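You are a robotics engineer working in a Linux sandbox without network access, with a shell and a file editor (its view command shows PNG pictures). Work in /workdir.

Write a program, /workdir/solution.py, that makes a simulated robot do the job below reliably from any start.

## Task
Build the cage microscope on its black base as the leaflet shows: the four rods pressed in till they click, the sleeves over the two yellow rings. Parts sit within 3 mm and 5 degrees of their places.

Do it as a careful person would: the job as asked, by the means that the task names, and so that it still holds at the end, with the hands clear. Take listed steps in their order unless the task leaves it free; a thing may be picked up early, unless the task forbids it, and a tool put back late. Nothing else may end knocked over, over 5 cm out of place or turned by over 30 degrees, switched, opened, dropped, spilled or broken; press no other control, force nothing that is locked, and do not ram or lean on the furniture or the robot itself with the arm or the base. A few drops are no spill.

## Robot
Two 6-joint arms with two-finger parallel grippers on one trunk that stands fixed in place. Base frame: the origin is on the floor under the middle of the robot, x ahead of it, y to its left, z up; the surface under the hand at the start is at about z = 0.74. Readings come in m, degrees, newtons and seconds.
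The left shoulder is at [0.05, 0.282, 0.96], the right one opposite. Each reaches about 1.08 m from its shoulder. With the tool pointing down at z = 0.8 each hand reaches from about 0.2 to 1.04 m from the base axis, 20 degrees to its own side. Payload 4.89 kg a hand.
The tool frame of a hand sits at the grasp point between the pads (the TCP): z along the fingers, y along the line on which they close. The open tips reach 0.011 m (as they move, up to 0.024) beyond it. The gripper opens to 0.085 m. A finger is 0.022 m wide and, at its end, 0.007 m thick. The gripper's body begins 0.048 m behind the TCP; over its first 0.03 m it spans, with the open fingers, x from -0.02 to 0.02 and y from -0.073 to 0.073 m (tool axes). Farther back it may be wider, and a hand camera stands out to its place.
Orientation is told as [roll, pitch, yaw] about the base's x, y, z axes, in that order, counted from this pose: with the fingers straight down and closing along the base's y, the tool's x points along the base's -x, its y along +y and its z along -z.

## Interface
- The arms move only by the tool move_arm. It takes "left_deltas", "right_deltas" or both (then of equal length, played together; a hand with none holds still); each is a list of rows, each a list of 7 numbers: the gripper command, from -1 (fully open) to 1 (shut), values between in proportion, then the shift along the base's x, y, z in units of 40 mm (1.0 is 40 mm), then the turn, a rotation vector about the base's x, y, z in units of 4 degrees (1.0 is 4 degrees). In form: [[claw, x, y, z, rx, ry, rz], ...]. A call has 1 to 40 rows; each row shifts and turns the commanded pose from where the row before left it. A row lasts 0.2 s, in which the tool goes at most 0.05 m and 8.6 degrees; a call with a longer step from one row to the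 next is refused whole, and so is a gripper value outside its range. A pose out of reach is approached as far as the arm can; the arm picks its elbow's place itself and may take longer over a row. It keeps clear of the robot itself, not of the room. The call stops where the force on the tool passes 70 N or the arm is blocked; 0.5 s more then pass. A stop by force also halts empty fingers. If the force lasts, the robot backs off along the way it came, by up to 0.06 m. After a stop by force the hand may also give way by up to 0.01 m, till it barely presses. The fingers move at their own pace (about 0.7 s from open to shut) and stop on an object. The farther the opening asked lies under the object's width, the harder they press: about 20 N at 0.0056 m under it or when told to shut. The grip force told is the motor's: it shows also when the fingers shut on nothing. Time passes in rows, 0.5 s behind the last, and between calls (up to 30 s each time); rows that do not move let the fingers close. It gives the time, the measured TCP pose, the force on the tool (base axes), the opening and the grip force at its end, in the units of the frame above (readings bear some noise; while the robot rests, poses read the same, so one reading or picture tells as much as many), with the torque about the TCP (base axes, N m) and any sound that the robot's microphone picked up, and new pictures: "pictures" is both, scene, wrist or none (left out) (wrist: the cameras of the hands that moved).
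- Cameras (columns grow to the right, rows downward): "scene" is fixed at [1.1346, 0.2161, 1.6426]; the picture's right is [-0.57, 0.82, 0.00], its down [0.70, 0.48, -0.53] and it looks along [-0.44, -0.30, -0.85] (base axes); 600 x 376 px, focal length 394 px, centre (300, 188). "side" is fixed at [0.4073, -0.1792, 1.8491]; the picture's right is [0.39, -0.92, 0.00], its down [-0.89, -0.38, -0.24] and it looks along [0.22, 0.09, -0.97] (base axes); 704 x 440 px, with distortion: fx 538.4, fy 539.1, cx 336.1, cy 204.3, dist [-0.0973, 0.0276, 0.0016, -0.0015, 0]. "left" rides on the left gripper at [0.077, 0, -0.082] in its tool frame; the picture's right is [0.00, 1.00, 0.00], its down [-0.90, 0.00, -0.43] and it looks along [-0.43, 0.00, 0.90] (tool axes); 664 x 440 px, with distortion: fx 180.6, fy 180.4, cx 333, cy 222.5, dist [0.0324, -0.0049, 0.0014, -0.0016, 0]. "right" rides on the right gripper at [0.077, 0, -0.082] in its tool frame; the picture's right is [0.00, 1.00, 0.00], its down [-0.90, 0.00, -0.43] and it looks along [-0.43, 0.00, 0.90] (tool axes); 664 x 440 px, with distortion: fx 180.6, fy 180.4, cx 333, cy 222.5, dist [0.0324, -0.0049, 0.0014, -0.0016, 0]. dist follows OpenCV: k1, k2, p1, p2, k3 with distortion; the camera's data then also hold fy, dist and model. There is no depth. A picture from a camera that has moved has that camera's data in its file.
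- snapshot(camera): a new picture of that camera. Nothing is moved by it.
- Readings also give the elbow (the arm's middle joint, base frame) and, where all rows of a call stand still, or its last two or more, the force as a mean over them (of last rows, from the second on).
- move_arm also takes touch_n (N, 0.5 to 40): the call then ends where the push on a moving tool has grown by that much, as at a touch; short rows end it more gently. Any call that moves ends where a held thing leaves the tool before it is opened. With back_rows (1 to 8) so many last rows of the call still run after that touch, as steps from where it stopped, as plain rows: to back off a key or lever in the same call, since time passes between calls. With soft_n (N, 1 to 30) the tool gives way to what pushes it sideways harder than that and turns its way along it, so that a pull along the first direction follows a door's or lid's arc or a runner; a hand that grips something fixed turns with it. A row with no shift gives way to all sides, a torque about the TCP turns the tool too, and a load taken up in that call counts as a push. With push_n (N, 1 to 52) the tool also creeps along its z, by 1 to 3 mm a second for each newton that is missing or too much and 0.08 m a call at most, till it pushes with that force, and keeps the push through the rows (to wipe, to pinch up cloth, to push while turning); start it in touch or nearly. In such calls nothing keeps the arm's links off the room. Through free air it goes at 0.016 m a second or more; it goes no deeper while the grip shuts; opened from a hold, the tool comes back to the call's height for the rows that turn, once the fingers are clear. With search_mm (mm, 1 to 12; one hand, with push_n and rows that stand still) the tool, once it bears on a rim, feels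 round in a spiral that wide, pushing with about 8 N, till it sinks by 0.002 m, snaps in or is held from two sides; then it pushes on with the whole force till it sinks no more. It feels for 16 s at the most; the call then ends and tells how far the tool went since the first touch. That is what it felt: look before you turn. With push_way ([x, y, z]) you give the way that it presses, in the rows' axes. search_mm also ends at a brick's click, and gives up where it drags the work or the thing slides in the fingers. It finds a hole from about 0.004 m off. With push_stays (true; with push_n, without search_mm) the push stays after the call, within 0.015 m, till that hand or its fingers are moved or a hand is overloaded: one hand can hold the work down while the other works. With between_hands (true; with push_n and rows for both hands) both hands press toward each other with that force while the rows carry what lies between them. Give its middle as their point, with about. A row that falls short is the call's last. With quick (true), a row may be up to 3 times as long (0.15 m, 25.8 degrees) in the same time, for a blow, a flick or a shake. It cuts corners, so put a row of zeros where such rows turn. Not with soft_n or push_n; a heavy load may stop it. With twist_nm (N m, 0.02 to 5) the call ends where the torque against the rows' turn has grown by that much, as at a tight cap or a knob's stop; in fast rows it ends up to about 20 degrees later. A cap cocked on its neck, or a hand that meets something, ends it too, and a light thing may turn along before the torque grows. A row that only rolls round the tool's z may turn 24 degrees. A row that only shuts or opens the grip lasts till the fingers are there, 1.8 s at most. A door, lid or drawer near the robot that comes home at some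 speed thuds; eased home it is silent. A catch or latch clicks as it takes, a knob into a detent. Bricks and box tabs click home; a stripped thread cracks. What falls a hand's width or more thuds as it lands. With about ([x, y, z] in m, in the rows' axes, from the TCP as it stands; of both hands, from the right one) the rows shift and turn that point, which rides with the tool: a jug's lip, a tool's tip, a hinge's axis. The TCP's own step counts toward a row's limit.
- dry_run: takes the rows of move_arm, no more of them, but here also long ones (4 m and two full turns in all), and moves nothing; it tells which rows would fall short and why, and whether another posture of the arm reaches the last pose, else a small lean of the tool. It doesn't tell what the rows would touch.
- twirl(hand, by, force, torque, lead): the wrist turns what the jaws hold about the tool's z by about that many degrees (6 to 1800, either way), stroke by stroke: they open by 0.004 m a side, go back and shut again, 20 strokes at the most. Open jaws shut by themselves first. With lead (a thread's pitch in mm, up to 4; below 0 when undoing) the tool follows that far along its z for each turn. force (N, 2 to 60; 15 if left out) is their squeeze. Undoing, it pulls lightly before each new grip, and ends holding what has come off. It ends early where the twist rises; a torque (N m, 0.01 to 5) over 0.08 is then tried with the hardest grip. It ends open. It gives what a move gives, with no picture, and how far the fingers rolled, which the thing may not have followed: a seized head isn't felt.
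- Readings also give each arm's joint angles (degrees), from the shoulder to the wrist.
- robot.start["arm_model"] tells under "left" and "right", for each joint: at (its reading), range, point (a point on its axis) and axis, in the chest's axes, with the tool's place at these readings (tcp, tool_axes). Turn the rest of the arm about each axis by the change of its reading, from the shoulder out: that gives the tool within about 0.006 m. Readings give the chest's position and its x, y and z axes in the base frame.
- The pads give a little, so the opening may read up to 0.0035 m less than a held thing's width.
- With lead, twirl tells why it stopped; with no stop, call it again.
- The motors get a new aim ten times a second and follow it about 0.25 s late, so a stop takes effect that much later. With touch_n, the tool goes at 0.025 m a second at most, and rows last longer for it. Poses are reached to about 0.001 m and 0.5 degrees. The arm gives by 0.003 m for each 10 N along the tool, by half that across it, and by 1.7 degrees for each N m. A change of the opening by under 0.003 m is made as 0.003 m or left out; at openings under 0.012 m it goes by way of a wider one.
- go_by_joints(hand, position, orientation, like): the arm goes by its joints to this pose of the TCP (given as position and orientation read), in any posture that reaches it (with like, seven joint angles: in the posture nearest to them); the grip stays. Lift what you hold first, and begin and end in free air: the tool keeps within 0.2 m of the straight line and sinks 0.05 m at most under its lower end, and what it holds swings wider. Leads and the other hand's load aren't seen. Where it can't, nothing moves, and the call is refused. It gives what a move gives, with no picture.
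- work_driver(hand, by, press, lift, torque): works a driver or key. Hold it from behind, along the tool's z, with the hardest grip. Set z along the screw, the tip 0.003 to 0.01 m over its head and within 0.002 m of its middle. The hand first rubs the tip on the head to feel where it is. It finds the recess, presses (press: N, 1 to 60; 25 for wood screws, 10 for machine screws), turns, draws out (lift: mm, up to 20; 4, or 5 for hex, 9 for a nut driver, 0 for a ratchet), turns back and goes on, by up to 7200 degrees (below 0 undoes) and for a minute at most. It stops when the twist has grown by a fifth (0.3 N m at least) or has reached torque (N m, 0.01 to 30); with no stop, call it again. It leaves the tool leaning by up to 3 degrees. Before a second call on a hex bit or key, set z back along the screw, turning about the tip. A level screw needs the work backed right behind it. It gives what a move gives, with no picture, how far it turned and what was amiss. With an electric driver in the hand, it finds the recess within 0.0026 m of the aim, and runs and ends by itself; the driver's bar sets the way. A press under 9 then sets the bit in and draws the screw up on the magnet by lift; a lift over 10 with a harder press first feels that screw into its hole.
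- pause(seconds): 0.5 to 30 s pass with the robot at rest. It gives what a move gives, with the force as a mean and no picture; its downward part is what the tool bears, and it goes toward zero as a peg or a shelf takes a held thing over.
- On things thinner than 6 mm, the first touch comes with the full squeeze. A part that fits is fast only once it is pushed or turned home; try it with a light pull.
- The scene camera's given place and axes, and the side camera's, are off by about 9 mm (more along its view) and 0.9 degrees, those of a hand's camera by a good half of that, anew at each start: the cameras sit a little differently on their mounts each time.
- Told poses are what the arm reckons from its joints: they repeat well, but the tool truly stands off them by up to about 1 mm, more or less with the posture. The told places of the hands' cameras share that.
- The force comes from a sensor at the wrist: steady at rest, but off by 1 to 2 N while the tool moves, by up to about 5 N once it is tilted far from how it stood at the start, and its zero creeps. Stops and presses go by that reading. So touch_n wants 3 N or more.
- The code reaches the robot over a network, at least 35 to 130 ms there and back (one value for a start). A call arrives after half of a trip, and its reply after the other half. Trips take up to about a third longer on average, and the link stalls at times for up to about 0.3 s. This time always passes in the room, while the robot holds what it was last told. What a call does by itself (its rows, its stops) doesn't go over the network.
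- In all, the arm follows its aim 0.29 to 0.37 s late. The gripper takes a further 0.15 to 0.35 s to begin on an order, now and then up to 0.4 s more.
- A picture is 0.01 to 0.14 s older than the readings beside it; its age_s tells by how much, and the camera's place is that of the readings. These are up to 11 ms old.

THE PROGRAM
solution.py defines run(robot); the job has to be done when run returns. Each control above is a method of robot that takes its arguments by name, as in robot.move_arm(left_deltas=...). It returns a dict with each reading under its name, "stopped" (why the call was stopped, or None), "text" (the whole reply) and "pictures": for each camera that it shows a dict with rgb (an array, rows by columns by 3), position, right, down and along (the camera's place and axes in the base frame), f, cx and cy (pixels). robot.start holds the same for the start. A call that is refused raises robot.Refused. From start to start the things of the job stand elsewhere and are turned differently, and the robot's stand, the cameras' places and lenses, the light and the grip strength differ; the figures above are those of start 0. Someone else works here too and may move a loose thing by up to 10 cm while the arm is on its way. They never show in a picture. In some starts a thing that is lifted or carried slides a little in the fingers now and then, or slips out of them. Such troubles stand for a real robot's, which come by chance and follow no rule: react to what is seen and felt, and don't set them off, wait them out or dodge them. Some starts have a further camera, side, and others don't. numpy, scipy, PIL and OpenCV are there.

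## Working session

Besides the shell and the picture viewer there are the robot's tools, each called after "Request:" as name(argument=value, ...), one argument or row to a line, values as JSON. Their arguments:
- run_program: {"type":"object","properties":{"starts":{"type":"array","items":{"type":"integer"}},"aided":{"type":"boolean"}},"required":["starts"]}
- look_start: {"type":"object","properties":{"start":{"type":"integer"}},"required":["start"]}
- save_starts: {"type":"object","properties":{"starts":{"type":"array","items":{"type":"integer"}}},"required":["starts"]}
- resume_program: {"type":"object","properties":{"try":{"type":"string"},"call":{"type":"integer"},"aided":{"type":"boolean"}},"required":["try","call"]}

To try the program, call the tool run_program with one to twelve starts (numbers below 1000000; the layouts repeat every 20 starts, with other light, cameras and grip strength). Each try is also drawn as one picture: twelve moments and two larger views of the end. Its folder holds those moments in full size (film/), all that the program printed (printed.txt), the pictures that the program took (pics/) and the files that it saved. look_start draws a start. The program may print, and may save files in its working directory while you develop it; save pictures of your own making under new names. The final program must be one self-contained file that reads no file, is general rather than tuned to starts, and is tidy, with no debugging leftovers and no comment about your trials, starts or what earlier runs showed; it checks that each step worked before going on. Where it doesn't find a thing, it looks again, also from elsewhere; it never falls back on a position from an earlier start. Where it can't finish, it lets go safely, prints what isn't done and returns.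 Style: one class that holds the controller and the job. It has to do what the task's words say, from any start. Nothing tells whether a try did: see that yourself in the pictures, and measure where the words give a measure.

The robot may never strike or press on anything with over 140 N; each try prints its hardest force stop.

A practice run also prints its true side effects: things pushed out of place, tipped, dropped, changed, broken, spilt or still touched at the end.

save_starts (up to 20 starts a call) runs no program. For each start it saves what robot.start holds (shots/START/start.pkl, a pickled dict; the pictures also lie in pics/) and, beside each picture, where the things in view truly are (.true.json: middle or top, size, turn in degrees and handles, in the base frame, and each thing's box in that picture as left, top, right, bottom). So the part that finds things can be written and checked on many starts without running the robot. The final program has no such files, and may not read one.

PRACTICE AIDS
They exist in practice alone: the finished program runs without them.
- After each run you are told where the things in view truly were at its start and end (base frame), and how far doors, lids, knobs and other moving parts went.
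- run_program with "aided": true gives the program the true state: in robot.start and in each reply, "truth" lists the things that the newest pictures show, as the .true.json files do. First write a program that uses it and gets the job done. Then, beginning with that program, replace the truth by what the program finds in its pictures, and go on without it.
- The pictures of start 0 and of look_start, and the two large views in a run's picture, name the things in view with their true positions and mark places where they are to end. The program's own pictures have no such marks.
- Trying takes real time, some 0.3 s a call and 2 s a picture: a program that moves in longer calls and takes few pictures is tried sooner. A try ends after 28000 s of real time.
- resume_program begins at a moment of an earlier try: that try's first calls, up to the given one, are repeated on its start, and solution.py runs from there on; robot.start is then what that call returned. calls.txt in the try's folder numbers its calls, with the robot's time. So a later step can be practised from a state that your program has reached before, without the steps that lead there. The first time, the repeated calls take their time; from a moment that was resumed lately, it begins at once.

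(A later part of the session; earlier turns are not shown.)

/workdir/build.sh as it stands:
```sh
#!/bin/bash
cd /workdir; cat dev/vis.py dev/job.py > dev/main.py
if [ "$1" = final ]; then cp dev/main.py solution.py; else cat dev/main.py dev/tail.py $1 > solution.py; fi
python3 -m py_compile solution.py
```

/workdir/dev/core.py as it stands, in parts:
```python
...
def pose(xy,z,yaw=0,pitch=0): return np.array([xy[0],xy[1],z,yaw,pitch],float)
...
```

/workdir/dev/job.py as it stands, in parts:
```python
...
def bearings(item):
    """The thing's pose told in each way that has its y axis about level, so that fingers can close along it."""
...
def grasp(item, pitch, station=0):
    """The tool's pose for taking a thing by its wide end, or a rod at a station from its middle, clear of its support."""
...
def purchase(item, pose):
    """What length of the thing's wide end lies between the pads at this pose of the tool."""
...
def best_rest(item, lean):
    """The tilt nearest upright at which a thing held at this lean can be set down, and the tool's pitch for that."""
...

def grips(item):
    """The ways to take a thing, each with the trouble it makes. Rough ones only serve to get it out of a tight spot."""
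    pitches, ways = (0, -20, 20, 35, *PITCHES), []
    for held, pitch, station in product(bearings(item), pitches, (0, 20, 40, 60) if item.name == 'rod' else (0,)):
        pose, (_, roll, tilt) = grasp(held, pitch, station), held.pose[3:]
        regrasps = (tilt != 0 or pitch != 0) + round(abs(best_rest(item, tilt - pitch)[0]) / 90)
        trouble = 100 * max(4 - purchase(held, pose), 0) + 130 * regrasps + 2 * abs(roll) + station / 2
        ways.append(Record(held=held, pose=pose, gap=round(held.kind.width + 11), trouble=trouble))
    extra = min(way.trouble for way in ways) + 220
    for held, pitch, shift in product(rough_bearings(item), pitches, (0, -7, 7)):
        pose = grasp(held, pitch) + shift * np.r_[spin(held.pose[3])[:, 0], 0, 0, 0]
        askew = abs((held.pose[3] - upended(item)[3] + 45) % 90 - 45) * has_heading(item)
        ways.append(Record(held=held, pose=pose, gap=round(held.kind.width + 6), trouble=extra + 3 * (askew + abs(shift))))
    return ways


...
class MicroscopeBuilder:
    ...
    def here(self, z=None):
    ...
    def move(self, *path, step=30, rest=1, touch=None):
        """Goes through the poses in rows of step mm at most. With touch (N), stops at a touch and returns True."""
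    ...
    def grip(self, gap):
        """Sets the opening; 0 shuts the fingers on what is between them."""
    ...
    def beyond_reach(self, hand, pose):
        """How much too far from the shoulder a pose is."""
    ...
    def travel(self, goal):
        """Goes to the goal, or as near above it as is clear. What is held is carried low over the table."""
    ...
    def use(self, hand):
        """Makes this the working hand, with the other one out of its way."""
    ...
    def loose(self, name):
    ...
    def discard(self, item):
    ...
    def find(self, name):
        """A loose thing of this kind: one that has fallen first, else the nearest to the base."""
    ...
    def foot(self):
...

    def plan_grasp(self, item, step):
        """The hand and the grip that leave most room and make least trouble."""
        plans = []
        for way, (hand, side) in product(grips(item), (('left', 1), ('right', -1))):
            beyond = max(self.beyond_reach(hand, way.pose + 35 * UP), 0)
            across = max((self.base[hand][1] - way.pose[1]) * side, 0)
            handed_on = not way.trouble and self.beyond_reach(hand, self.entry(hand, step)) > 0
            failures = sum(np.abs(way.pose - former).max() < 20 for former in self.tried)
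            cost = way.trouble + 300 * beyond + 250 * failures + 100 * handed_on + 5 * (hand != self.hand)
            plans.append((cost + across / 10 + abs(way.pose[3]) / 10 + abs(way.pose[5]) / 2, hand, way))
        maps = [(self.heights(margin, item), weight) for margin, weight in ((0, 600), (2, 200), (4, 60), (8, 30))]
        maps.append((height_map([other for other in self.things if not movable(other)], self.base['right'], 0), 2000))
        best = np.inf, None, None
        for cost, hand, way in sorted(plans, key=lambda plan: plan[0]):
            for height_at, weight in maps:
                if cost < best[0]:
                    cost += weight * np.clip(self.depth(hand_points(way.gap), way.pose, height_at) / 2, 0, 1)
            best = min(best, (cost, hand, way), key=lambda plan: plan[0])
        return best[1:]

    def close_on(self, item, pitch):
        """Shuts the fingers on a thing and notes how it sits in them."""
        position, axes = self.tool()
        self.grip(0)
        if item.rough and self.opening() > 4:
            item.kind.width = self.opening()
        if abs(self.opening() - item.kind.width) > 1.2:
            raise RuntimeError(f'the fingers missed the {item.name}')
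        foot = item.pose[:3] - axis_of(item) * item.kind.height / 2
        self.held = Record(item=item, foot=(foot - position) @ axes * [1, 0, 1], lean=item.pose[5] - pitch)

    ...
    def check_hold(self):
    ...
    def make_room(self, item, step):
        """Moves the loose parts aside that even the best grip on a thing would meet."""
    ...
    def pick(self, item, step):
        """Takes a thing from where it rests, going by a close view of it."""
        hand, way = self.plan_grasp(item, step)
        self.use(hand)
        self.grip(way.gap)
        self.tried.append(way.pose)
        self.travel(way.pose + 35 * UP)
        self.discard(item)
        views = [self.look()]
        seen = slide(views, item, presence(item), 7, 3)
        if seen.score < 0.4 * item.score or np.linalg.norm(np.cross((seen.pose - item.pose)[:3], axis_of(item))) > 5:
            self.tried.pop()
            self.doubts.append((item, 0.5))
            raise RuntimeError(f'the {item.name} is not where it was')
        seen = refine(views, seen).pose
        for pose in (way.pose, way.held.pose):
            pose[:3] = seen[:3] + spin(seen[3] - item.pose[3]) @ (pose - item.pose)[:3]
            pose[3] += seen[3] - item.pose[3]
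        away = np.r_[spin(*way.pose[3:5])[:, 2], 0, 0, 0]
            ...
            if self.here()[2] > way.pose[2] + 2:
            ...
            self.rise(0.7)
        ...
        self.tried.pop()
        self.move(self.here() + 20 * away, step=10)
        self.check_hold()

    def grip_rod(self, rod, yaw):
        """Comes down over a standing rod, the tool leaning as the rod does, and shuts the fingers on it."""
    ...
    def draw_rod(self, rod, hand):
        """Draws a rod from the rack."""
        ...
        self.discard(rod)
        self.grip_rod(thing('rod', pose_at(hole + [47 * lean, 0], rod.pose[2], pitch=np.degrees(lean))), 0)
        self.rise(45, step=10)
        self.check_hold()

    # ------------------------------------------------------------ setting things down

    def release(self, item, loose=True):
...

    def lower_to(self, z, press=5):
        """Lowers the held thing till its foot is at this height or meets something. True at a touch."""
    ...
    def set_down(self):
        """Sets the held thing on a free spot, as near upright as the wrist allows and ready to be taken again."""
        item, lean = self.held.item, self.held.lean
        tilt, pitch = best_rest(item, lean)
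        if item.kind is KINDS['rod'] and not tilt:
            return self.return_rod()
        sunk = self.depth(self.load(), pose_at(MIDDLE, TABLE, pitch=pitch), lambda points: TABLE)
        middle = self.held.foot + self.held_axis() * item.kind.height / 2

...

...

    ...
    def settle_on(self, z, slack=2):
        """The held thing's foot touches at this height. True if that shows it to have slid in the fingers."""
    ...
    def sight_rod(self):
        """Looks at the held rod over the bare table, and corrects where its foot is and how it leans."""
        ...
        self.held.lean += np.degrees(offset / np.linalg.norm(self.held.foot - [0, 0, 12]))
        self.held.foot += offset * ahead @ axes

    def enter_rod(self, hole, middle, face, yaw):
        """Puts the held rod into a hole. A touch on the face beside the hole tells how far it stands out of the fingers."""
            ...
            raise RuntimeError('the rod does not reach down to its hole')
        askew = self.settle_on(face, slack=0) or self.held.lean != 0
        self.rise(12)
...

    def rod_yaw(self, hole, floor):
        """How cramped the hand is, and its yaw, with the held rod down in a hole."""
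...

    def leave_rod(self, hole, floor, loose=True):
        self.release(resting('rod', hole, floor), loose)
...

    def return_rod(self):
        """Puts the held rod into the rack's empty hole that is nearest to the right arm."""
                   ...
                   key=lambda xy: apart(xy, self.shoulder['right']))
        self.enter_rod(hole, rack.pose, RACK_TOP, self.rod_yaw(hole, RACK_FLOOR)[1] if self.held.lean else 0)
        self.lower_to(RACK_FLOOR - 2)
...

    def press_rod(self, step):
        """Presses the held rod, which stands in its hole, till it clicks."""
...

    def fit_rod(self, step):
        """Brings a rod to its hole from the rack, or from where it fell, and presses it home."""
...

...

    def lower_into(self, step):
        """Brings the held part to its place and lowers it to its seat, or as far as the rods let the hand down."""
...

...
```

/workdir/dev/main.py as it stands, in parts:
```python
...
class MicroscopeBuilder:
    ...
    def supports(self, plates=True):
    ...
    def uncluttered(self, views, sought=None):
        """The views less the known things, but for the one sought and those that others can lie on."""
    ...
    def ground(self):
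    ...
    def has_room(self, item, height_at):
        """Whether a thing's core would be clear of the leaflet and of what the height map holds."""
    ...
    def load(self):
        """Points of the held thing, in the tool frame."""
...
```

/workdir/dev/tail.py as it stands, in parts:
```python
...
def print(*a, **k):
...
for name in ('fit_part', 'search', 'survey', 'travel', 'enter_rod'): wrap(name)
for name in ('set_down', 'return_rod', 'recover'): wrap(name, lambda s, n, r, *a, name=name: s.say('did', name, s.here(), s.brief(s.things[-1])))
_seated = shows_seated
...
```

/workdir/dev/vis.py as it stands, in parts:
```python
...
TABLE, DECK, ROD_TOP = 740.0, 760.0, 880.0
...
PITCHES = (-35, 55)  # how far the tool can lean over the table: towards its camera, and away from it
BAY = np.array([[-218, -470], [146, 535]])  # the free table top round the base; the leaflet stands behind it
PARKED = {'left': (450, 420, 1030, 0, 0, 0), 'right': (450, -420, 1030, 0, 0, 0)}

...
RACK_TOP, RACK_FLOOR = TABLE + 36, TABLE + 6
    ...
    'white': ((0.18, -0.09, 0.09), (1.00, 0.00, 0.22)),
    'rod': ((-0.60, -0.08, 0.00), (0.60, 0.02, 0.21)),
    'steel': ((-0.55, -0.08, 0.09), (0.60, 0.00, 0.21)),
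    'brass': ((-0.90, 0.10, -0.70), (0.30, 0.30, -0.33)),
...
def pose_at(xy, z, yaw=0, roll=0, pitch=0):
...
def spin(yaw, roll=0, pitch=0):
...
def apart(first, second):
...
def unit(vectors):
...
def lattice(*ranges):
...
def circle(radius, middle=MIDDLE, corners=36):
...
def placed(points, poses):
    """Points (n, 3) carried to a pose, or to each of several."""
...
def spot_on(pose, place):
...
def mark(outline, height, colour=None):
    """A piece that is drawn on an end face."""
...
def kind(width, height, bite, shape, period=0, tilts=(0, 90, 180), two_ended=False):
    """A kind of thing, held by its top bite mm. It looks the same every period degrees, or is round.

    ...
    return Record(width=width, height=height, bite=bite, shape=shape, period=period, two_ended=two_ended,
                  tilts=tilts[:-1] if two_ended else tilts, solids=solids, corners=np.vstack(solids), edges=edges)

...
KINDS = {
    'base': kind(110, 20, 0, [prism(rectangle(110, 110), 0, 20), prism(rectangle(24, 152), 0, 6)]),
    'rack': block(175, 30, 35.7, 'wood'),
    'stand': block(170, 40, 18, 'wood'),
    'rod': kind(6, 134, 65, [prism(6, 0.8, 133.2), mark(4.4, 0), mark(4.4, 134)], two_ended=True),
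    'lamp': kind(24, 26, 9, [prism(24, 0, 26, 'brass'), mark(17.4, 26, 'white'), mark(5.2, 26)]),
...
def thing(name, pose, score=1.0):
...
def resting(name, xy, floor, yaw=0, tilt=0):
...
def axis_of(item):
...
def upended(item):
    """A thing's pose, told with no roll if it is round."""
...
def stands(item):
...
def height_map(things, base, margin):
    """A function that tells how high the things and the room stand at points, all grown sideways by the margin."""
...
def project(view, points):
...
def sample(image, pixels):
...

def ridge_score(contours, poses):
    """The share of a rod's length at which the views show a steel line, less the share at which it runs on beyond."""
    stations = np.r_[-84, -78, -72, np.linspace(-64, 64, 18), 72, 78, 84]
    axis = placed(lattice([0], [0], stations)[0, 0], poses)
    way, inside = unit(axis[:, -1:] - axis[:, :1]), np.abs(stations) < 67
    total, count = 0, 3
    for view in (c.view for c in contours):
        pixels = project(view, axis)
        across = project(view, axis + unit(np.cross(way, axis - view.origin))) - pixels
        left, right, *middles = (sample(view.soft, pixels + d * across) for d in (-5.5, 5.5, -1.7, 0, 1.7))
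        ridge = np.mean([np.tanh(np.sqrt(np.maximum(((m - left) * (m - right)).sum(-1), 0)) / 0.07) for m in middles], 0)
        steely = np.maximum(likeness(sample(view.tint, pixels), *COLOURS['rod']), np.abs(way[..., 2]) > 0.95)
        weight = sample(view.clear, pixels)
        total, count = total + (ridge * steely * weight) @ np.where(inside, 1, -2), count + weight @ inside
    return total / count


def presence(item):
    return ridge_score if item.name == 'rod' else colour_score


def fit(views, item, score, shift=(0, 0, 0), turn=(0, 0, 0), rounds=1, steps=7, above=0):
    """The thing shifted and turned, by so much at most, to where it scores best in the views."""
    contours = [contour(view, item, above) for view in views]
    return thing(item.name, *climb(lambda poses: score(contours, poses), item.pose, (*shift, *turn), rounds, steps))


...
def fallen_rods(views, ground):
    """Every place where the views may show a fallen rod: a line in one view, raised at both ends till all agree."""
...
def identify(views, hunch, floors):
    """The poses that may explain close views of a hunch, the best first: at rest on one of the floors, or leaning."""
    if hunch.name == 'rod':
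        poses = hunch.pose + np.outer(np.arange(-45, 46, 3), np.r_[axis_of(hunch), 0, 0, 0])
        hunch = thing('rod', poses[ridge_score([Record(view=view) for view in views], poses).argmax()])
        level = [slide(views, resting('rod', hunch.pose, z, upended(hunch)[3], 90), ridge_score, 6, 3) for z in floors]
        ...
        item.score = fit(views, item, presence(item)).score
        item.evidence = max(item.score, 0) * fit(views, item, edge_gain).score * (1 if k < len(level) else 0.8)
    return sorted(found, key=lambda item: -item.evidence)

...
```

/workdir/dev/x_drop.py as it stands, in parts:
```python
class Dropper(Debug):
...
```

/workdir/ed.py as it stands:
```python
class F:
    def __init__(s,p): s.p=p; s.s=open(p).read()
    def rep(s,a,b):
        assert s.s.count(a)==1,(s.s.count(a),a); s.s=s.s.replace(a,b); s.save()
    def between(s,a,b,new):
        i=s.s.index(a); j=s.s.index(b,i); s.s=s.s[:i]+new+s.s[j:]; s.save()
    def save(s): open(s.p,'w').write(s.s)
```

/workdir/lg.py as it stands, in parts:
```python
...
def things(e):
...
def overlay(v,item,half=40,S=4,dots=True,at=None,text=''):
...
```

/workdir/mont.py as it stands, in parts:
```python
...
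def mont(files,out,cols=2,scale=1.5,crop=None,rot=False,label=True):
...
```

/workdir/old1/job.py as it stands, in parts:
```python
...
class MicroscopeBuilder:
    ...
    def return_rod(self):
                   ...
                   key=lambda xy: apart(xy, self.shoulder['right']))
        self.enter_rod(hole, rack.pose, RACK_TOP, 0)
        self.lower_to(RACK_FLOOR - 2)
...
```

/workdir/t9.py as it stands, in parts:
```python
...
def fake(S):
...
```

View /workdir/v/a.png

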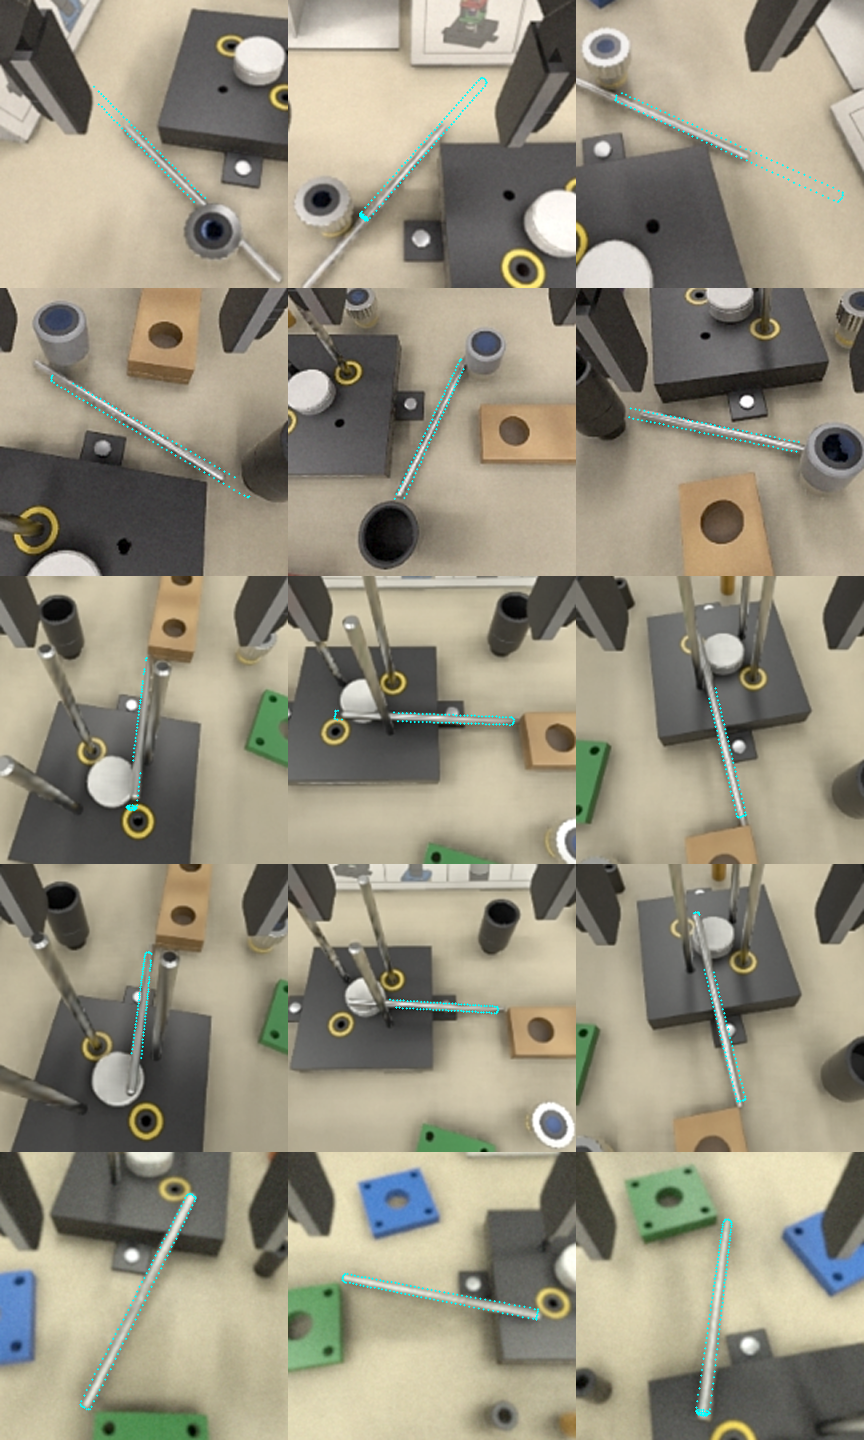

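```bash
cd /workdir && export OMP_NUM_THREADS=1 OPENBLAS_NUM_THREADS=1; cat w1.py | head -40; python3 - <<'E'
from ed import F
v=F('dev/vis.py')
v.between("def ridge_score(","def presence(",'''def ridge_score(contours, poses):
    """The share of a rod's length at which the views show a line, less the share at which it runs on beyond.

    A standing rod mirrors what is round it, lighter or darker. A fallen one mirrors the ceiling, which is bluer.
    """
    stations = np.r_[-82, -76, -71, np.linspace(-64, 64, 18), 71, 76, 82]
    axis = placed(lattice([0], [0], stations)[0, 0], poses)
    way, inside = unit(axis[:, -1:] - axis[:, :1]), np.abs(stations) < 67
    total, count = 0, 0
    for view in (c.view for c in contours):
        pixels = project(view, axis)
        across = project(view, axis + unit(np.cross(way, axis - view.origin))) - pixels
        line = np.array([sample(view.soft, pixels + d * across) for d in (-5.2, -1.6, 0, 1.6, 5.2)])
        if poses[:, 4:].any():
            sheen = line @ [-0.7, 0, 1]
            ridge = np.tanh(np.maximum(sheen[1:4].mean(0) - sheen[::4].max(0), 0) / 0.06)
        else:
            contrast = ((line[1:4] - line[0]) * (line[1:4] - line[4])).sum(-1)
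            ridge = np.tanh(np.sqrt(np.maximum(contrast, 0)) / 0.07).mean(0)
        weight = sample(view.clear, pixels)
        total = total + (ridge * weight) @ np.where(inside, 1, -2)
        count = count + (0.3 + 0.7 * weight) @ inside
    return total / count


''')
v.rep("    'rod': ((-0.60, -0.08, 0.00), (0.60, 0.02, 0.21)),\n","")
v.rep('''        poses = hunch.pose + np.outer(np.arange(-45, 46, 3), np.r_[axis_of(hunch), 0, 0, 0])
''','''        shifts = lattice(*[np.arange(-4, 5, 2)] * 2, np.arange(-45, 46, 3)).reshape(-1, 3)
        poses = np.c_[placed(shifts, hunch.pose), np.tile(hunch.pose[3:], (len(shifts), 1))]
''')
E
./build.sh; cat > q6.py <<'E'
from lg import *
from main import *
from t9 import fake
import re,time
cv2.setNumThreads(1)
def cases():
    out=[]
    for run in sys.argv[1:] or ('025_start101','025_start102','025_start103','025_start104'):
        L=load(run)
        for l in open(f'runs/{run}/dbg.txt'):
            m=re.match(r'\[(\d+) .*inspect rod.*-> rod \[(.*?)\]',l)
            if not m: continue
            n=int(m[1]); ins=[e['n'] for e in L if e['n']<=n][-3:]
            S=[]
            for e in [e for e in L if e['n']<ins[0]][::-1]:
                if 'inspect' in e['tag']:
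                    if S: break
                    continue
                if 'search' not in e['tag']: break
                S.append(e['n'])
            out.append((run,S,ins,np.array(m[2].split(),float)))
    return out
def one(c):
    run,S,ins,p=c; L=load(run); E=[e for e in L if e['n'] in S]; x=fake(20); x.things=things(E[0]); x.base=E[0]['memo']['base']
    solid = height_map(x.supports(plates=False), x.base['right'], 0); t=time.time()
    H=fallen_rods(x.uncluttered([view(e) for e in E]),x.ground()); H=sorted([h for h in H if x.has_room(h,solid)],key=lambda h:-h.score); t=time.time()-t
    good=[h for h in H if apart(h.pose,p)<45]; bad=[h for h in H if apart(h.pose,p)>=45]
    V=x.uncluttered([view(e) for e in L if e['n'] in ins]); h=good[0]
    floors=np.unique(height_map(x.supports(), x.base['right'], 0)(h.pose[:2] + circle(12)).round())
    R=[r for r in identify(V,h,floors) if x.has_room(r,solid)]
    print(run[-3:],ins[-1],len(S),round(t),'good %.2f bad %.2f'%(h.score,bad[0].score if bad else 0),upended(h).round(),[(upended(r)[[0,1,2,3,5]].round(1).tolist(),round(float(r.score),2),int(r.evidence)) for r in R[:2]],flush=True)
    return overlay(V[1],R[0],90,1.5,text=f'{run[-3:]} {ins[-1]}')
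if __name__=='__main__':
    from multiprocessing import Pool
    mont(Pool(2).map(one,cases(),1),'v/a.png',5,1)
E
python3 q6.py
```

```text
from lg import *
from vis import *
import time
cv2.setNumThreads(1)
def cases():
    out=[]
    for run in ('022_start21','022_start28','022_start34','022_start37'):
        L=load(run)
        for i,e in enumerate(L):
            if e['tag'][:1]==['close'] and L[i-1]['tag'][:1]==['drop']:
                name,p=e['tag'][1:3]
                tr=None
                if name!='rod':
                    tr=[t for x in L[i-3:i+3] for t in x['truth'] if NAME[t['name']]==name and np.linalg.norm(np.array(t['centre'])*1e3-p)<8]
                    tr=tr[-1] if tr else None
                out.append(dict(run=run,name=name,p=p,truth=tr,far=L[i-3:i],close=[x for x in L[i:i+3] if x['tag'][:1]==['close']]))
    return out
SUP=lambda t: t.name in('base','rack','stand') or 'plate' in t.name
def prep(c,which):
    T=things(c['far'][0]); B=c['far'][0]['base']
    V=[masked(view(e),bodies_of([t for t in T if not SUP(t)])) for e in c[which]]
    g=level_grid(*(BAY+B[:2]),2.5,TABLE); g[...,2]=height_map([t for t in T if SUP(t)],B,0)(g)
    return T,B,V,g
def one(c):
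    T,B,V,g=prep(c,'far'); t=time.time()
    S=sorted(fallen_rods(V,g) if c['name']=='rod' else sightings(V,c['name'],g,True),key=lambda t:-t.score); t=time.time()-t
    K=[]
    for s in S:
        if all(apart(s.pose,k.pose)>20 for k in K): K.append(s)
    rank=[i for i,k in enumerate(K) if apart(k.pose,c['p'])<20]
    return c['run'][-2:],c['far'][0]['n'],c['name'],(c['p']-[*B[:2],740]).round().tolist(),c['truth'] and c['truth']['tilt'],'rank',rank[:1],[(round(float(k.score),2),int(apart(k.pose,c['p'])),int(k.pose[5])) for k in K[:4]],round(t,1),K
if __name__=='__main__':
    from multiprocessing import Pool
    R=Pool(2).map(one,cases())
    for r in R: print(*r[:-1])
    pickle.dump([[(k.pose,k.score) for k in r[-1]] for r in R],open('hunch.pkl','wb'))
101 169 3 2 good 0.54 bad 0.05 [694. -84. 746. -37.   0.  89.] [([691.9, -80.4, 743.0, -36.6, 90.0], 0.71, 22), ([691.5, -80.4, 744.5, -36.9, 88.8], 0.73, 18)]
101 140 3 2 good 0.60 bad 0.34 [692. -82. 744. -37.   0.  89.] [([692.3, -80.9, 743.0, -36.9, 90.0], 0.72, 20), ([691.0, -80.5, 745.1, -37.0, 89.2], 0.74, 18)]
101 187 3 2 good 0.69 bad 0.15 [692. -82. 744. -37.  -0.  90.] [([691.8, -81.6, 743.0, -36.8, 90.0], 0.73, 33), ([690.8, -81.2, 745.0, -36.7, 89.1], 0.77, 26)]
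102 226 3 2 good 0.59 bad 0.31 [ 604. -215.  769.   93.    0.   73.] [([602.9, -221.3, 763.0, 91.3, 90.0], 0.56, 32), ([602.5, -222.1, 767.4, 92.9, 72.6], 0.63, 31)]
102 277 3 1 good 0.72 bad 0.00 [704.  42. 748. -90.  -0.  90.] [([705.1, 41.8, 745.2, -90.0, 89.6], 0.88, 15), ([705.4, 42.4, 743.0, -89.9, 90.0], 0.86, 10)]
102 247 3 2 good 0.74 bad 0.12 [ 608. -226.  765.  -86.   -0.  110.] [([609.1, -226.9, 763.0, -86.4, 109.3], 0.65, 50), ([608.8, -217.1, 763.0, -91.3, 90.0], 0.58, 46)]
104 150 3 2 good 0.77 bad 0.00 [730. 102. 745. -73.  -0.  91.] [([730.1, 103.1, 743.0, -72.9, 90.0], 0.83, 28), ([729.9, 103.3, 744.7, -73.0, 90.8], 0.85, 26)]
103 206 3 2 good 0.87 bad 0.42 [ 602.  -25.  756. -106.    0.   80.] [([602.1, -23.7, 755.7, -106.4, 79.1], 0.88, 71)]
104 173 3 1 good 0.85 bad 0.00 [654.  70. 745. 179.  -0.  91.] [([654.6, 70.0, 744.3, 178.9, 90.7], 0.79, 35), ([654.5, 70.1, 743.0, 178.9, 90.0], 0.78, 34)]
104 266 3 1 good 0.72 bad 0.00 [637. 178. 746. -28.   0.  89.] [([636.2, 178.7, 744.6, -28.1, 89.4], 0.74, 12), ([637.0, 178.6, 743.0, -28.2, 90.0], 0.7, 9)]
104 230 8 4 good 0.82 bad 0.30 [655.  70. 746. 179.  -0.  90.] [([655.4, 70.7, 743.0, 179.0, 90.0], 0.81, 47), ([655.3, 70.4, 745.4, 179.0, 90.5], 0.83, 44)]
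104 337 3 2 good 0.81 bad 0.22 [ 708. -111.  744.  -24.   -0.   91.] [([709.7, -109.8, 743.0, -24.0, 90.0], 0.82, 37), ([708.9, -109.5, 744.7, -23.6, 90.5], 0.84, 29)]
104 354 3 2 good 0.76 bad 0.53 [ 710. -110.  745.  -24.    0.   89.] [([708.6, -109.2, 743.0, -24.0, 90.0], 0.82, 41), ([707.8, -109.0, 744.3, -24.1, 89.9], 0.83, 21)]
104 371 3 2 good 0.78 bad 0.10 [ 708. -110.  746.  156.   -0.   91.] [([708.6, -109.3, 743.0, 156.4, 90.0], 0.78, 33), ([708.1, -109.1, 744.6, 156.7, 89.6], 0.8, 22)]
```

View /workdir/v/a.png

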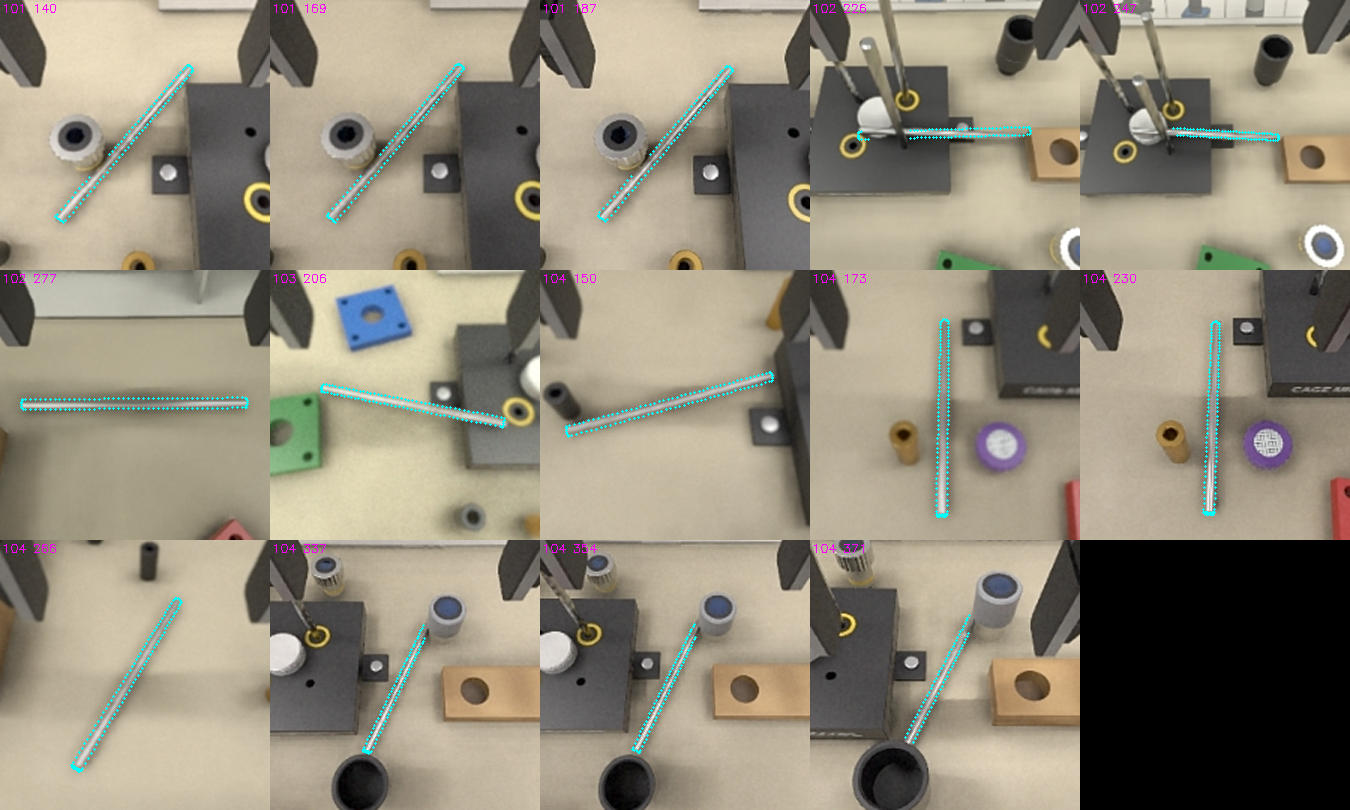

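```bash
cd /workdir && python3 - <<'E'
from ed import F
v=F('dev/vis.py')
v.rep('''        item.evidence = max(item.score, 0) * fit(views, item, edge_gain).score * (1 if k < len(level) else 0.8)
''','''        gain, doubt = (50, 0.92) if item.name == 'rod' else (fit(views, item, edge_gain).score, 0.8)
        item.evidence = max(item.score, 0) * gain * (1 if k < len(level) else doubt)
''')
v.rep("mark(4.4, 134)], two_ended=True),","mark(4.4, 134)], tilts=(90,), two_ended=True),")
v.rep("tilts=tilts[:-1] if two_ended else tilts,","tilts=[tilt for tilt in tilts if tilt < 180 or not two_ended],")
v.rep("""PARKED = {""","""HANDOVER = (540, 0, 990)
OTHER = {'left': 'right', 'right': 'left'}
PARKED = {""")
j=F('dev/job.py')
j.between("def grips(item):","    extra = min(",'''def grips(item):
    """The ways to take a thing, each with the trouble it makes. Rough ones only serve to get it out of a tight spot."""
    pitches, ways = (0, -20, 20, 35, *PITCHES), []
    for held, pitch, station in product(bearings(item), pitches, (-35, -55, -15, 10) if item.name == 'rod' else (0,)):
        pose, (_, roll, tilt) = grasp(held, pitch, station), held.pose[3:]
        if item.name == 'rod':
            regrasps = int((roll, tilt, pitch) != (0, 90, 0) or station > -35)
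        else:
            regrasps = (tilt != 0 or pitch != 0) + round(abs(best_rest(item, tilt - pitch)[0]) / 90)
        trouble = 100 * max(4 - purchase(held, pose), 0) + 130 * regrasps + 2 * abs(roll) + 40 * (station == -55)
        ways.append(Record(held=held, pose=pose, gap=round(held.kind.width + 11), trouble=trouble, ready=not regrasps))
''')
j.rep("""gap=round(held.kind.width + 6), trouble=extra + 3 * (askew + abs(shift))))""","""gap=round(held.kind.width + 6), trouble=extra + 3 * (askew + abs(shift)), ready=False))""")
j.rep("""            handed_on = not way.trouble and self.beyond_reach(hand, self.entry(hand, step)) > 0
""","""            handed_on = way.ready and not self.reaches(OTHER[hand] if item.name == 'rod' else hand, step)
""")
j.rep('''    def plan_grasp(self''','''    def reaches(self, hand, step):
        return self.beyond_reach(hand, self.entry(hand, step)) < (-10 if step.name == 'rod' else 0)

    def plan_grasp(self''')
j.rep('''        """Takes a thing from where it rests, going by a close view of it."""
''','''        """Takes a thing from where it rests, going by a close view of it. True if it needs no other grip after."""
''')
j.rep('''        self.move(self.here() + 20 * away, step=10)
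        self.check_hold()
''','''        self.move(self.here() + 20 * away, step=10)
        self.check_hold()
        return way.ready
''')
j.rep('''    # ------------------------------------------------------------ setting things down
''','''    def hand_over(self):
        """Turns a rod that is held across the fingers upright, with the tool level, and gives its top to the other hand."""
        giver, yaw = self.hand, -30 if self.hand == 'left' else 30
        self.travel(pose_at(HANDOVER, 900, yaw))
        self.move(pose_at(HANDOVER, HANDOVER[2], yaw), pose_at(HANDOVER, HANDOVER[2], yaw, 0, -90), rest=2)
        self.check_hold()
        held, rod = self.held, resting('rod', self.foot(), self.foot()[2])
        self.hand, self.held, above = OTHER[giver], None, rod.pose[2] + 105
        try:
            self.grip(24)
            self.move(self.here(above), pose_at(rod.pose, above))
            self.grip_rod(rod, 0)
        except RuntimeError:
            self.grip(24)
            self.move(self.here(above), pose_at(PARKED[self.hand], above))
            self.hand, self.held = giver, held
            raise
        self.hand = giver
        self.grip(24)
        self.move(self.here() - 60 * np.r_[spin(yaw)[:, 0], 0, 0, 0], pose_at(PARKED[giver], HANDOVER[2], yaw, 0, -90), np.array(PARKED[giver], float))
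        self.hand = OTHER[giver]
        self.check_hold()

    # ------------------------------------------------------------ setting things down
''')
j.rep('''        tilt, pitch = best_rest(item, lean)
        if item.kind is KINDS['rod'] and not tilt:
            return self.return_rod()
''','''        if item.name == 'rod' and stands(item) and not item.rough:
            return self.return_rod()
        tilt, pitch = best_rest(item, lean)
''')
j.rep('''        self.grip_rod(thing('rod', pose_at(hole + [47 * lean, 0], rod.pose[2], pitch=np.degrees(lean))), 0)
''','''        self.grip_rod(thing('rod', pose_at(hole + [47 * lean, 0], rod.pose[2], pitch=np.degrees(lean))), 0)
''')
j.rep("item.name == 'rod' and stands(item) and not item.rough:","item.name == 'rod' and abs(item.pose[5]) < 30 and not item.rough:")
j.rep('''    def enter_rod(self, hole, middle, face, yaw):''','''    def enter_rod(self, hole, middle, face, yaw, askew=False):''')
j.rep("askew = self.settle_on(face, slack=0) or self.held.lean != 0","askew |= self.settle_on(face, slack=0) or self.held.lean != 0")
j.between("    def rod_yaw(","    def leave_rod(","")
j.rep("self.enter_rod(hole, rack.pose, RACK_TOP, self.rod_yaw(hole, RACK_FLOOR)[1] if self.held.lean else 0)","self.enter_rod(hole, rack.pose, RACK_TOP, 0)")
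j.between("    def fit_rod(","    def lower_into(",'''    def fetch_rod(self, step):
        """Gets a rod upright into a hand that reaches its hole, from the rack or from where it fell."""
        hand = 'left' if self.reaches('left', step) else 'right'
        for _ in range(6):
            rod = self.find('rod')
            if stands(rod):
                self.draw_rod(rod, hand if self.beyond_reach(hand, pose_at(rod.pose, ROD_TOP + 36)) < -12 else 'left')
            else:
                self.make_room(rod, step)
                if self.pick(rod, step):
                    self.hand_over()
                    self.sight_rod()
            if abs(self.held.lean) < 30 and not self.held.item.rough and self.reaches(self.hand, step):
                return
            self.set_down()
        raise RuntimeError('no hand gets a rod to its hole')

    def fit_rod(self, step):
        """Puts a rod in its hole and presses it home. One that hung askew gets a straight grip for that."""
        hole = spot_on(self.base['right'], step.place)
        if not any(stands(rod) and apart(rod.pose, hole) < 5 for rod in self.loose('rod')):
            self.fetch_rod(step)
            entry = self.entry(self.hand, step)
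            self.enter_rod(entry[:2], self.base[self.hand], DECK, entry[3])
            if not self.held.lean:
                return self.press_rod(step)
            self.lower_to(step.seat - 2, press=4)
            self.leave_rod(entry[:2], step.seat)
        self.use(self.hand if self.reaches(self.hand, step) else OTHER[self.hand])
        self.grip(24)
        entry = self.entry(self.hand, step)
        self.travel(pose_at(entry, ROD_TOP + 36, entry[3]))
        self.discard(min(self.loose('rod'), key=lambda rod: apart(rod.pose, hole)))
        self.grip_rod(resting('rod', entry, step.seat), entry[3])
        self.press_rod(step)

    def fetch(self, step):
        """Gets the step's part upright into an upright hand that reaches its place."""
        for _ in range(6):
            self.make_room(self.find(step.name), step)
            if self.pick(self.find(step.name), step) and self.reaches(self.hand, step):
                return
            self.set_down()
        raise RuntimeError(f'no hand gets the {step.name} to its place')

''')
j.rep('''    def enter_rod(self, hole, middle, face, yaw, askew=False):''','''    def enter_rod(self, hole, middle, face, yaw):''')
j.rep("askew |= self.settle_on(face, slack=0) or self.held.lean != 0","askew = self.settle_on(face, slack=0) or self.held.lean != 0")
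j.rep('''                    self.hand_over()
                    self.sight_rod()
''','''                    self.hand_over()
''')
j.rep("askew = self.settle_on(face, slack=0) or self.held.lean != 0","askew = self.settle_on(face, slack=0) or self.held.unsure")
j.rep("lean=item.pose[5] - pitch)","lean=item.pose[5] - pitch, unsure=False)")
j.rep('''        self.hand = OTHER[giver]
        self.check_hold()
''','''        self.hand, self.held.unsure = OTHER[giver], True
        self.check_hold()
''')
j.rep("        self.held.foot += offset * ahead @ axes\n","        self.held.foot += offset * ahead @ axes\n        self.held.unsure = True\n")
t=F('dev/tail.py')
t.rep("for name in ('set_down', 'return_rod', 'recover'):","for name in ('set_down', 'return_rod', 'recover', 'hand_over'):")
E
cat >> dev/x_drop.py <<'E'
E
cat > dev/x_rods.py <<'E'

_init = Dropper.__init__
def init(self, robot):
    _init(self, robot); self.plan = [k in (2, 3, 4, 5) for k in range(20)]
Dropper.__init__ = init
_fp = Dropper.fit_part
def fp(self, step):
    if step.name == 'green plate': raise KeyError('enough')
    return _fp(self, step)
Dropper.fit_part = fp
E
./build.sh "dev/x_drop.py dev/x_rods.py"
```

```text
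(no output)
```

Request:
run_program(
  starts=[101,106],
  aided=true,
)

```text
start 101: the program ran to its end; ended at 2666 s after 1173 calls; force stops 0; side effects: cm rod0 on the floor; cm rod2 on the floor; picture: runs/026_start101/film.png
truly, at the start (base frame, m): lamp puck middle [0.575, -0.411, 0.753], turned 133.0 degrees; opal diffuser middle [0.5, -0.347, 0.745], turned 0.0 degrees; short cage sleeve middle [0.622, -0.01, 0.752], turned 104.0 degrees; short cage sleeve middle [0.543, 0.078, 0.752], turned -165.0 degrees; green cage plate middle [0.519, -0.073, 0.745], turned -176.0 degrees; short cage sleeve middle [0.57, -0.238, 0.752], turned 150.0 degrees; short cage sleeve middle [0.572, 0.22, 0.752], turned 129.0 degrees; red cage plate middle [0.685, 0.218, 0.745], turned -86.0 degrees; long cage sleeve middle [0.614, -0.087, 0.757], turned 116.0 degrees; long cage sleeve middle [0.603, 0.072, 0.757], turned -122.0 degrees; blue cage plate middle [0.684, 0.048, 0.745], turned 32.0 degrees; specimen cell middle [0.531, -0.285, 0.747], turned 135.0 degrees; cage objective middle [0.676, -0.053, 0.756], turned -145.0 degrees; draw tube middle [0.57, -0.153, 0.767], turned -30.0 degrees; cage eyepiece middle [0.492, -0.139, 0.76], turned -85.0 degrees; eyepiece cover middle [0.66, -0.542, 0.746], turned -30.0 degrees
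truly, at the end (base frame, m): lamp puck middle [0.665, -0.17, 0.758], turned 132.0 degrees; opal diffuser middle [0.665, -0.17, 0.768], turned 0.0 degrees; short cage sleeve middle [0.622, -0.01, 0.752], turned 104.0 degrees; short cage sleeve middle [0.543, 0.078, 0.752], turned -165.0 degrees; green cage plate middle [0.519, -0.073, 0.745], turned -176.0 degrees; short cage sleeve middle [0.57, -0.238, 0.752], turned 150.0 degrees; short cage sleeve middle [0.572, 0.22, 0.752], turned 129.0 degrees; red cage plate middle [0.685, 0.218, 0.745], turned -86.0 degrees; long cage sleeve middle [0.614, -0.087, 0.757], turned 116.0 degrees; long cage sleeve middle [0.603, 0.072, 0.757], turned -122.0 degrees; blue cage plate middle [0.684, 0.048, 0.745], turned 32.0 degrees; specimen cell middle [0.531, -0.285, 0.747], turned 135.0 degrees; cage objective middle [0.679, -0.053, 0.756], turned -119.0 degrees; draw tube middle [0.57, -0.153, 0.767], turned -30.0 degrees; cage eyepiece middle [0.492, -0.139, 0.76], turned -85.0 degrees; eyepiece cover middle [0.66, -0.542, 0.746], turned -30.0 degrees
[94 s2] Setback: DROP rod at [ 9. 32. 77.].
[140 s2] Setback: the arm fell short of its aim.
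[229 s3] Setback: DROP rod at [ 22. 134.  78.].
[318 s3] Setback: the arm fell short of its aim.
[457 s4] Setback: no rod is to be seen.
[552 s4] Setback: no rod is to be seen.
[659 s4] Setback: no rod is to be seen.
[760 s4] Setback: no rod is to be seen.
[855 s4] Setback: no rod is to be seen.
[962 s4] Setback: no rod is to be seen.
[1069 s4] Setback: no rod is to be seen.
[1170 s4] Setback: no rod is to be seen.
Stopped: the rod could not be fitted. Not done: rod, rod, short sleeve, short sleeve, green plate, cell, short sleeve, short sleeve, red plate, objective, lon
cpu 207

start 106: the program ran to its end; ended at 2791 s after 1166 calls; force stops 1, the hardest at 70 N; side effects: cm rod0 on the floor; cm rod2 on the floor; picture: runs/026_start106/film.png
truly, at the start (base frame, m): lamp puck middle [0.856, -0.083, 0.753], turned 87.0 degrees; opal diffuser middle [0.746, -0.526, 0.745], turned -91.0 degrees; short cage sleeve middle [0.638, -0.192, 0.752], turned -124.0 degrees; short cage sleeve middle [0.783, -0.275, 0.752], turned 161.0 degrees; green cage plate middle [0.816, 0.035, 0.745], turned -49.0 degrees; short cage sleeve middle [0.825, 0.179, 0.752], turned 27.0 degrees; short cage sleeve middle [0.611, 0.039, 0.752], turned -147.0 degrees; red cage plate middle [0.73, 0.223, 0.745], turned 156.0 degrees; long cage sleeve middle [0.89, 0.039, 0.757], turned -138.0 degrees; long cage sleeve middle [0.676, -0.145, 0.757], turned -37.0 degrees; blue cage plate middle [0.625, 0.228, 0.745], turned -157.0 degrees; specimen cell middle [0.653, -0.363, 0.747], turned -83.0 degrees; cage objective middle [0.854, -0.512, 0.756], turned 66.0 degrees; draw tube middle [0.86, -0.348, 0.767], turned 90.0 degrees; cage eyepiece middle [0.678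, -0.304, 0.76], turned -46.0 degrees; eyepiece cover middle [0.628, -0.467, 0.746], turned -166.0 degrees
truly, at the end (base frame, m): lamp puck middle [0.765, -0.17, 0.758], turned 87.0 degrees; opal diffuser middle [0.765, -0.17, 0.768], turned -91.0 degrees; short cage sleeve middle [0.638, -0.192, 0.752], turned -124.0 degrees; short cage sleeve middle [0.783, -0.275, 0.752], turned 161.0 degrees; green cage plate middle [0.816, 0.035, 0.745], turned -49.0 degrees; short cage sleeve middle [0.825, 0.179, 0.752], turned 27.0 degrees; short cage sleeve middle [0.611, 0.039, 0.752], turned -147.0 degrees; red cage plate middle [0.73, 0.223, 0.745], turned 156.0 degrees; long cage sleeve middle [0.89, 0.039, 0.757], turned -138.0 degrees; long cage sleeve middle [0.676, -0.145, 0.757], turned -37.0 degrees; blue cage plate middle [0.625, 0.228, 0.745], turned -157.0 degrees; specimen cell middle [0.653, -0.363, 0.747], turned -83.0 degrees; cage objective middle [0.854, -0.512, 0.756], turned 66.0 degrees; draw tube middle [0.86, -0.348, 0.767], turned 90.0 degrees; cage eyepiece middle [0.678, -0.304, 0.76], turned -46.0 degrees; eyepiece cover middle [0.628, -0.467, 0.746], turned -166.0 degrees
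[89 s2] Setback: DROP rod at [-47. 197.  78.].
[111 s2] Setback: stopped in row 2 (left hand): the force on the tool passed its limit at 70 N (the readings are from a
[142 s2] Setback: the arm fell short of its aim.
[231 s3] Setback: DROP rod at [-97. 300.  81.].
[274 s3] Setback: the arm fell short of its aim.
[332 s3] Setback: the fingers missed the rod.
[474 s4] Setback: no rod is to be seen.
[575 s4] Setback: no rod is to be seen.
[676 s4] Setback: no rod is to be seen.
[777 s4] Setback: no rod is to be seen.
[866 s4] Setback: no rod is to be seen.
[979 s4] Setback: no rod is to be seen.
[1074 s4] Setback: no rod is to be seen.
[1163 s4] Setback: no rod is to be seen.
Stopped: the rod could not be fitted. Not done: rod, rod, short sleeve, short sleeve, green plate, cell, short sleeve, short sleeve, red plate, objective, lon
cpu 208
```

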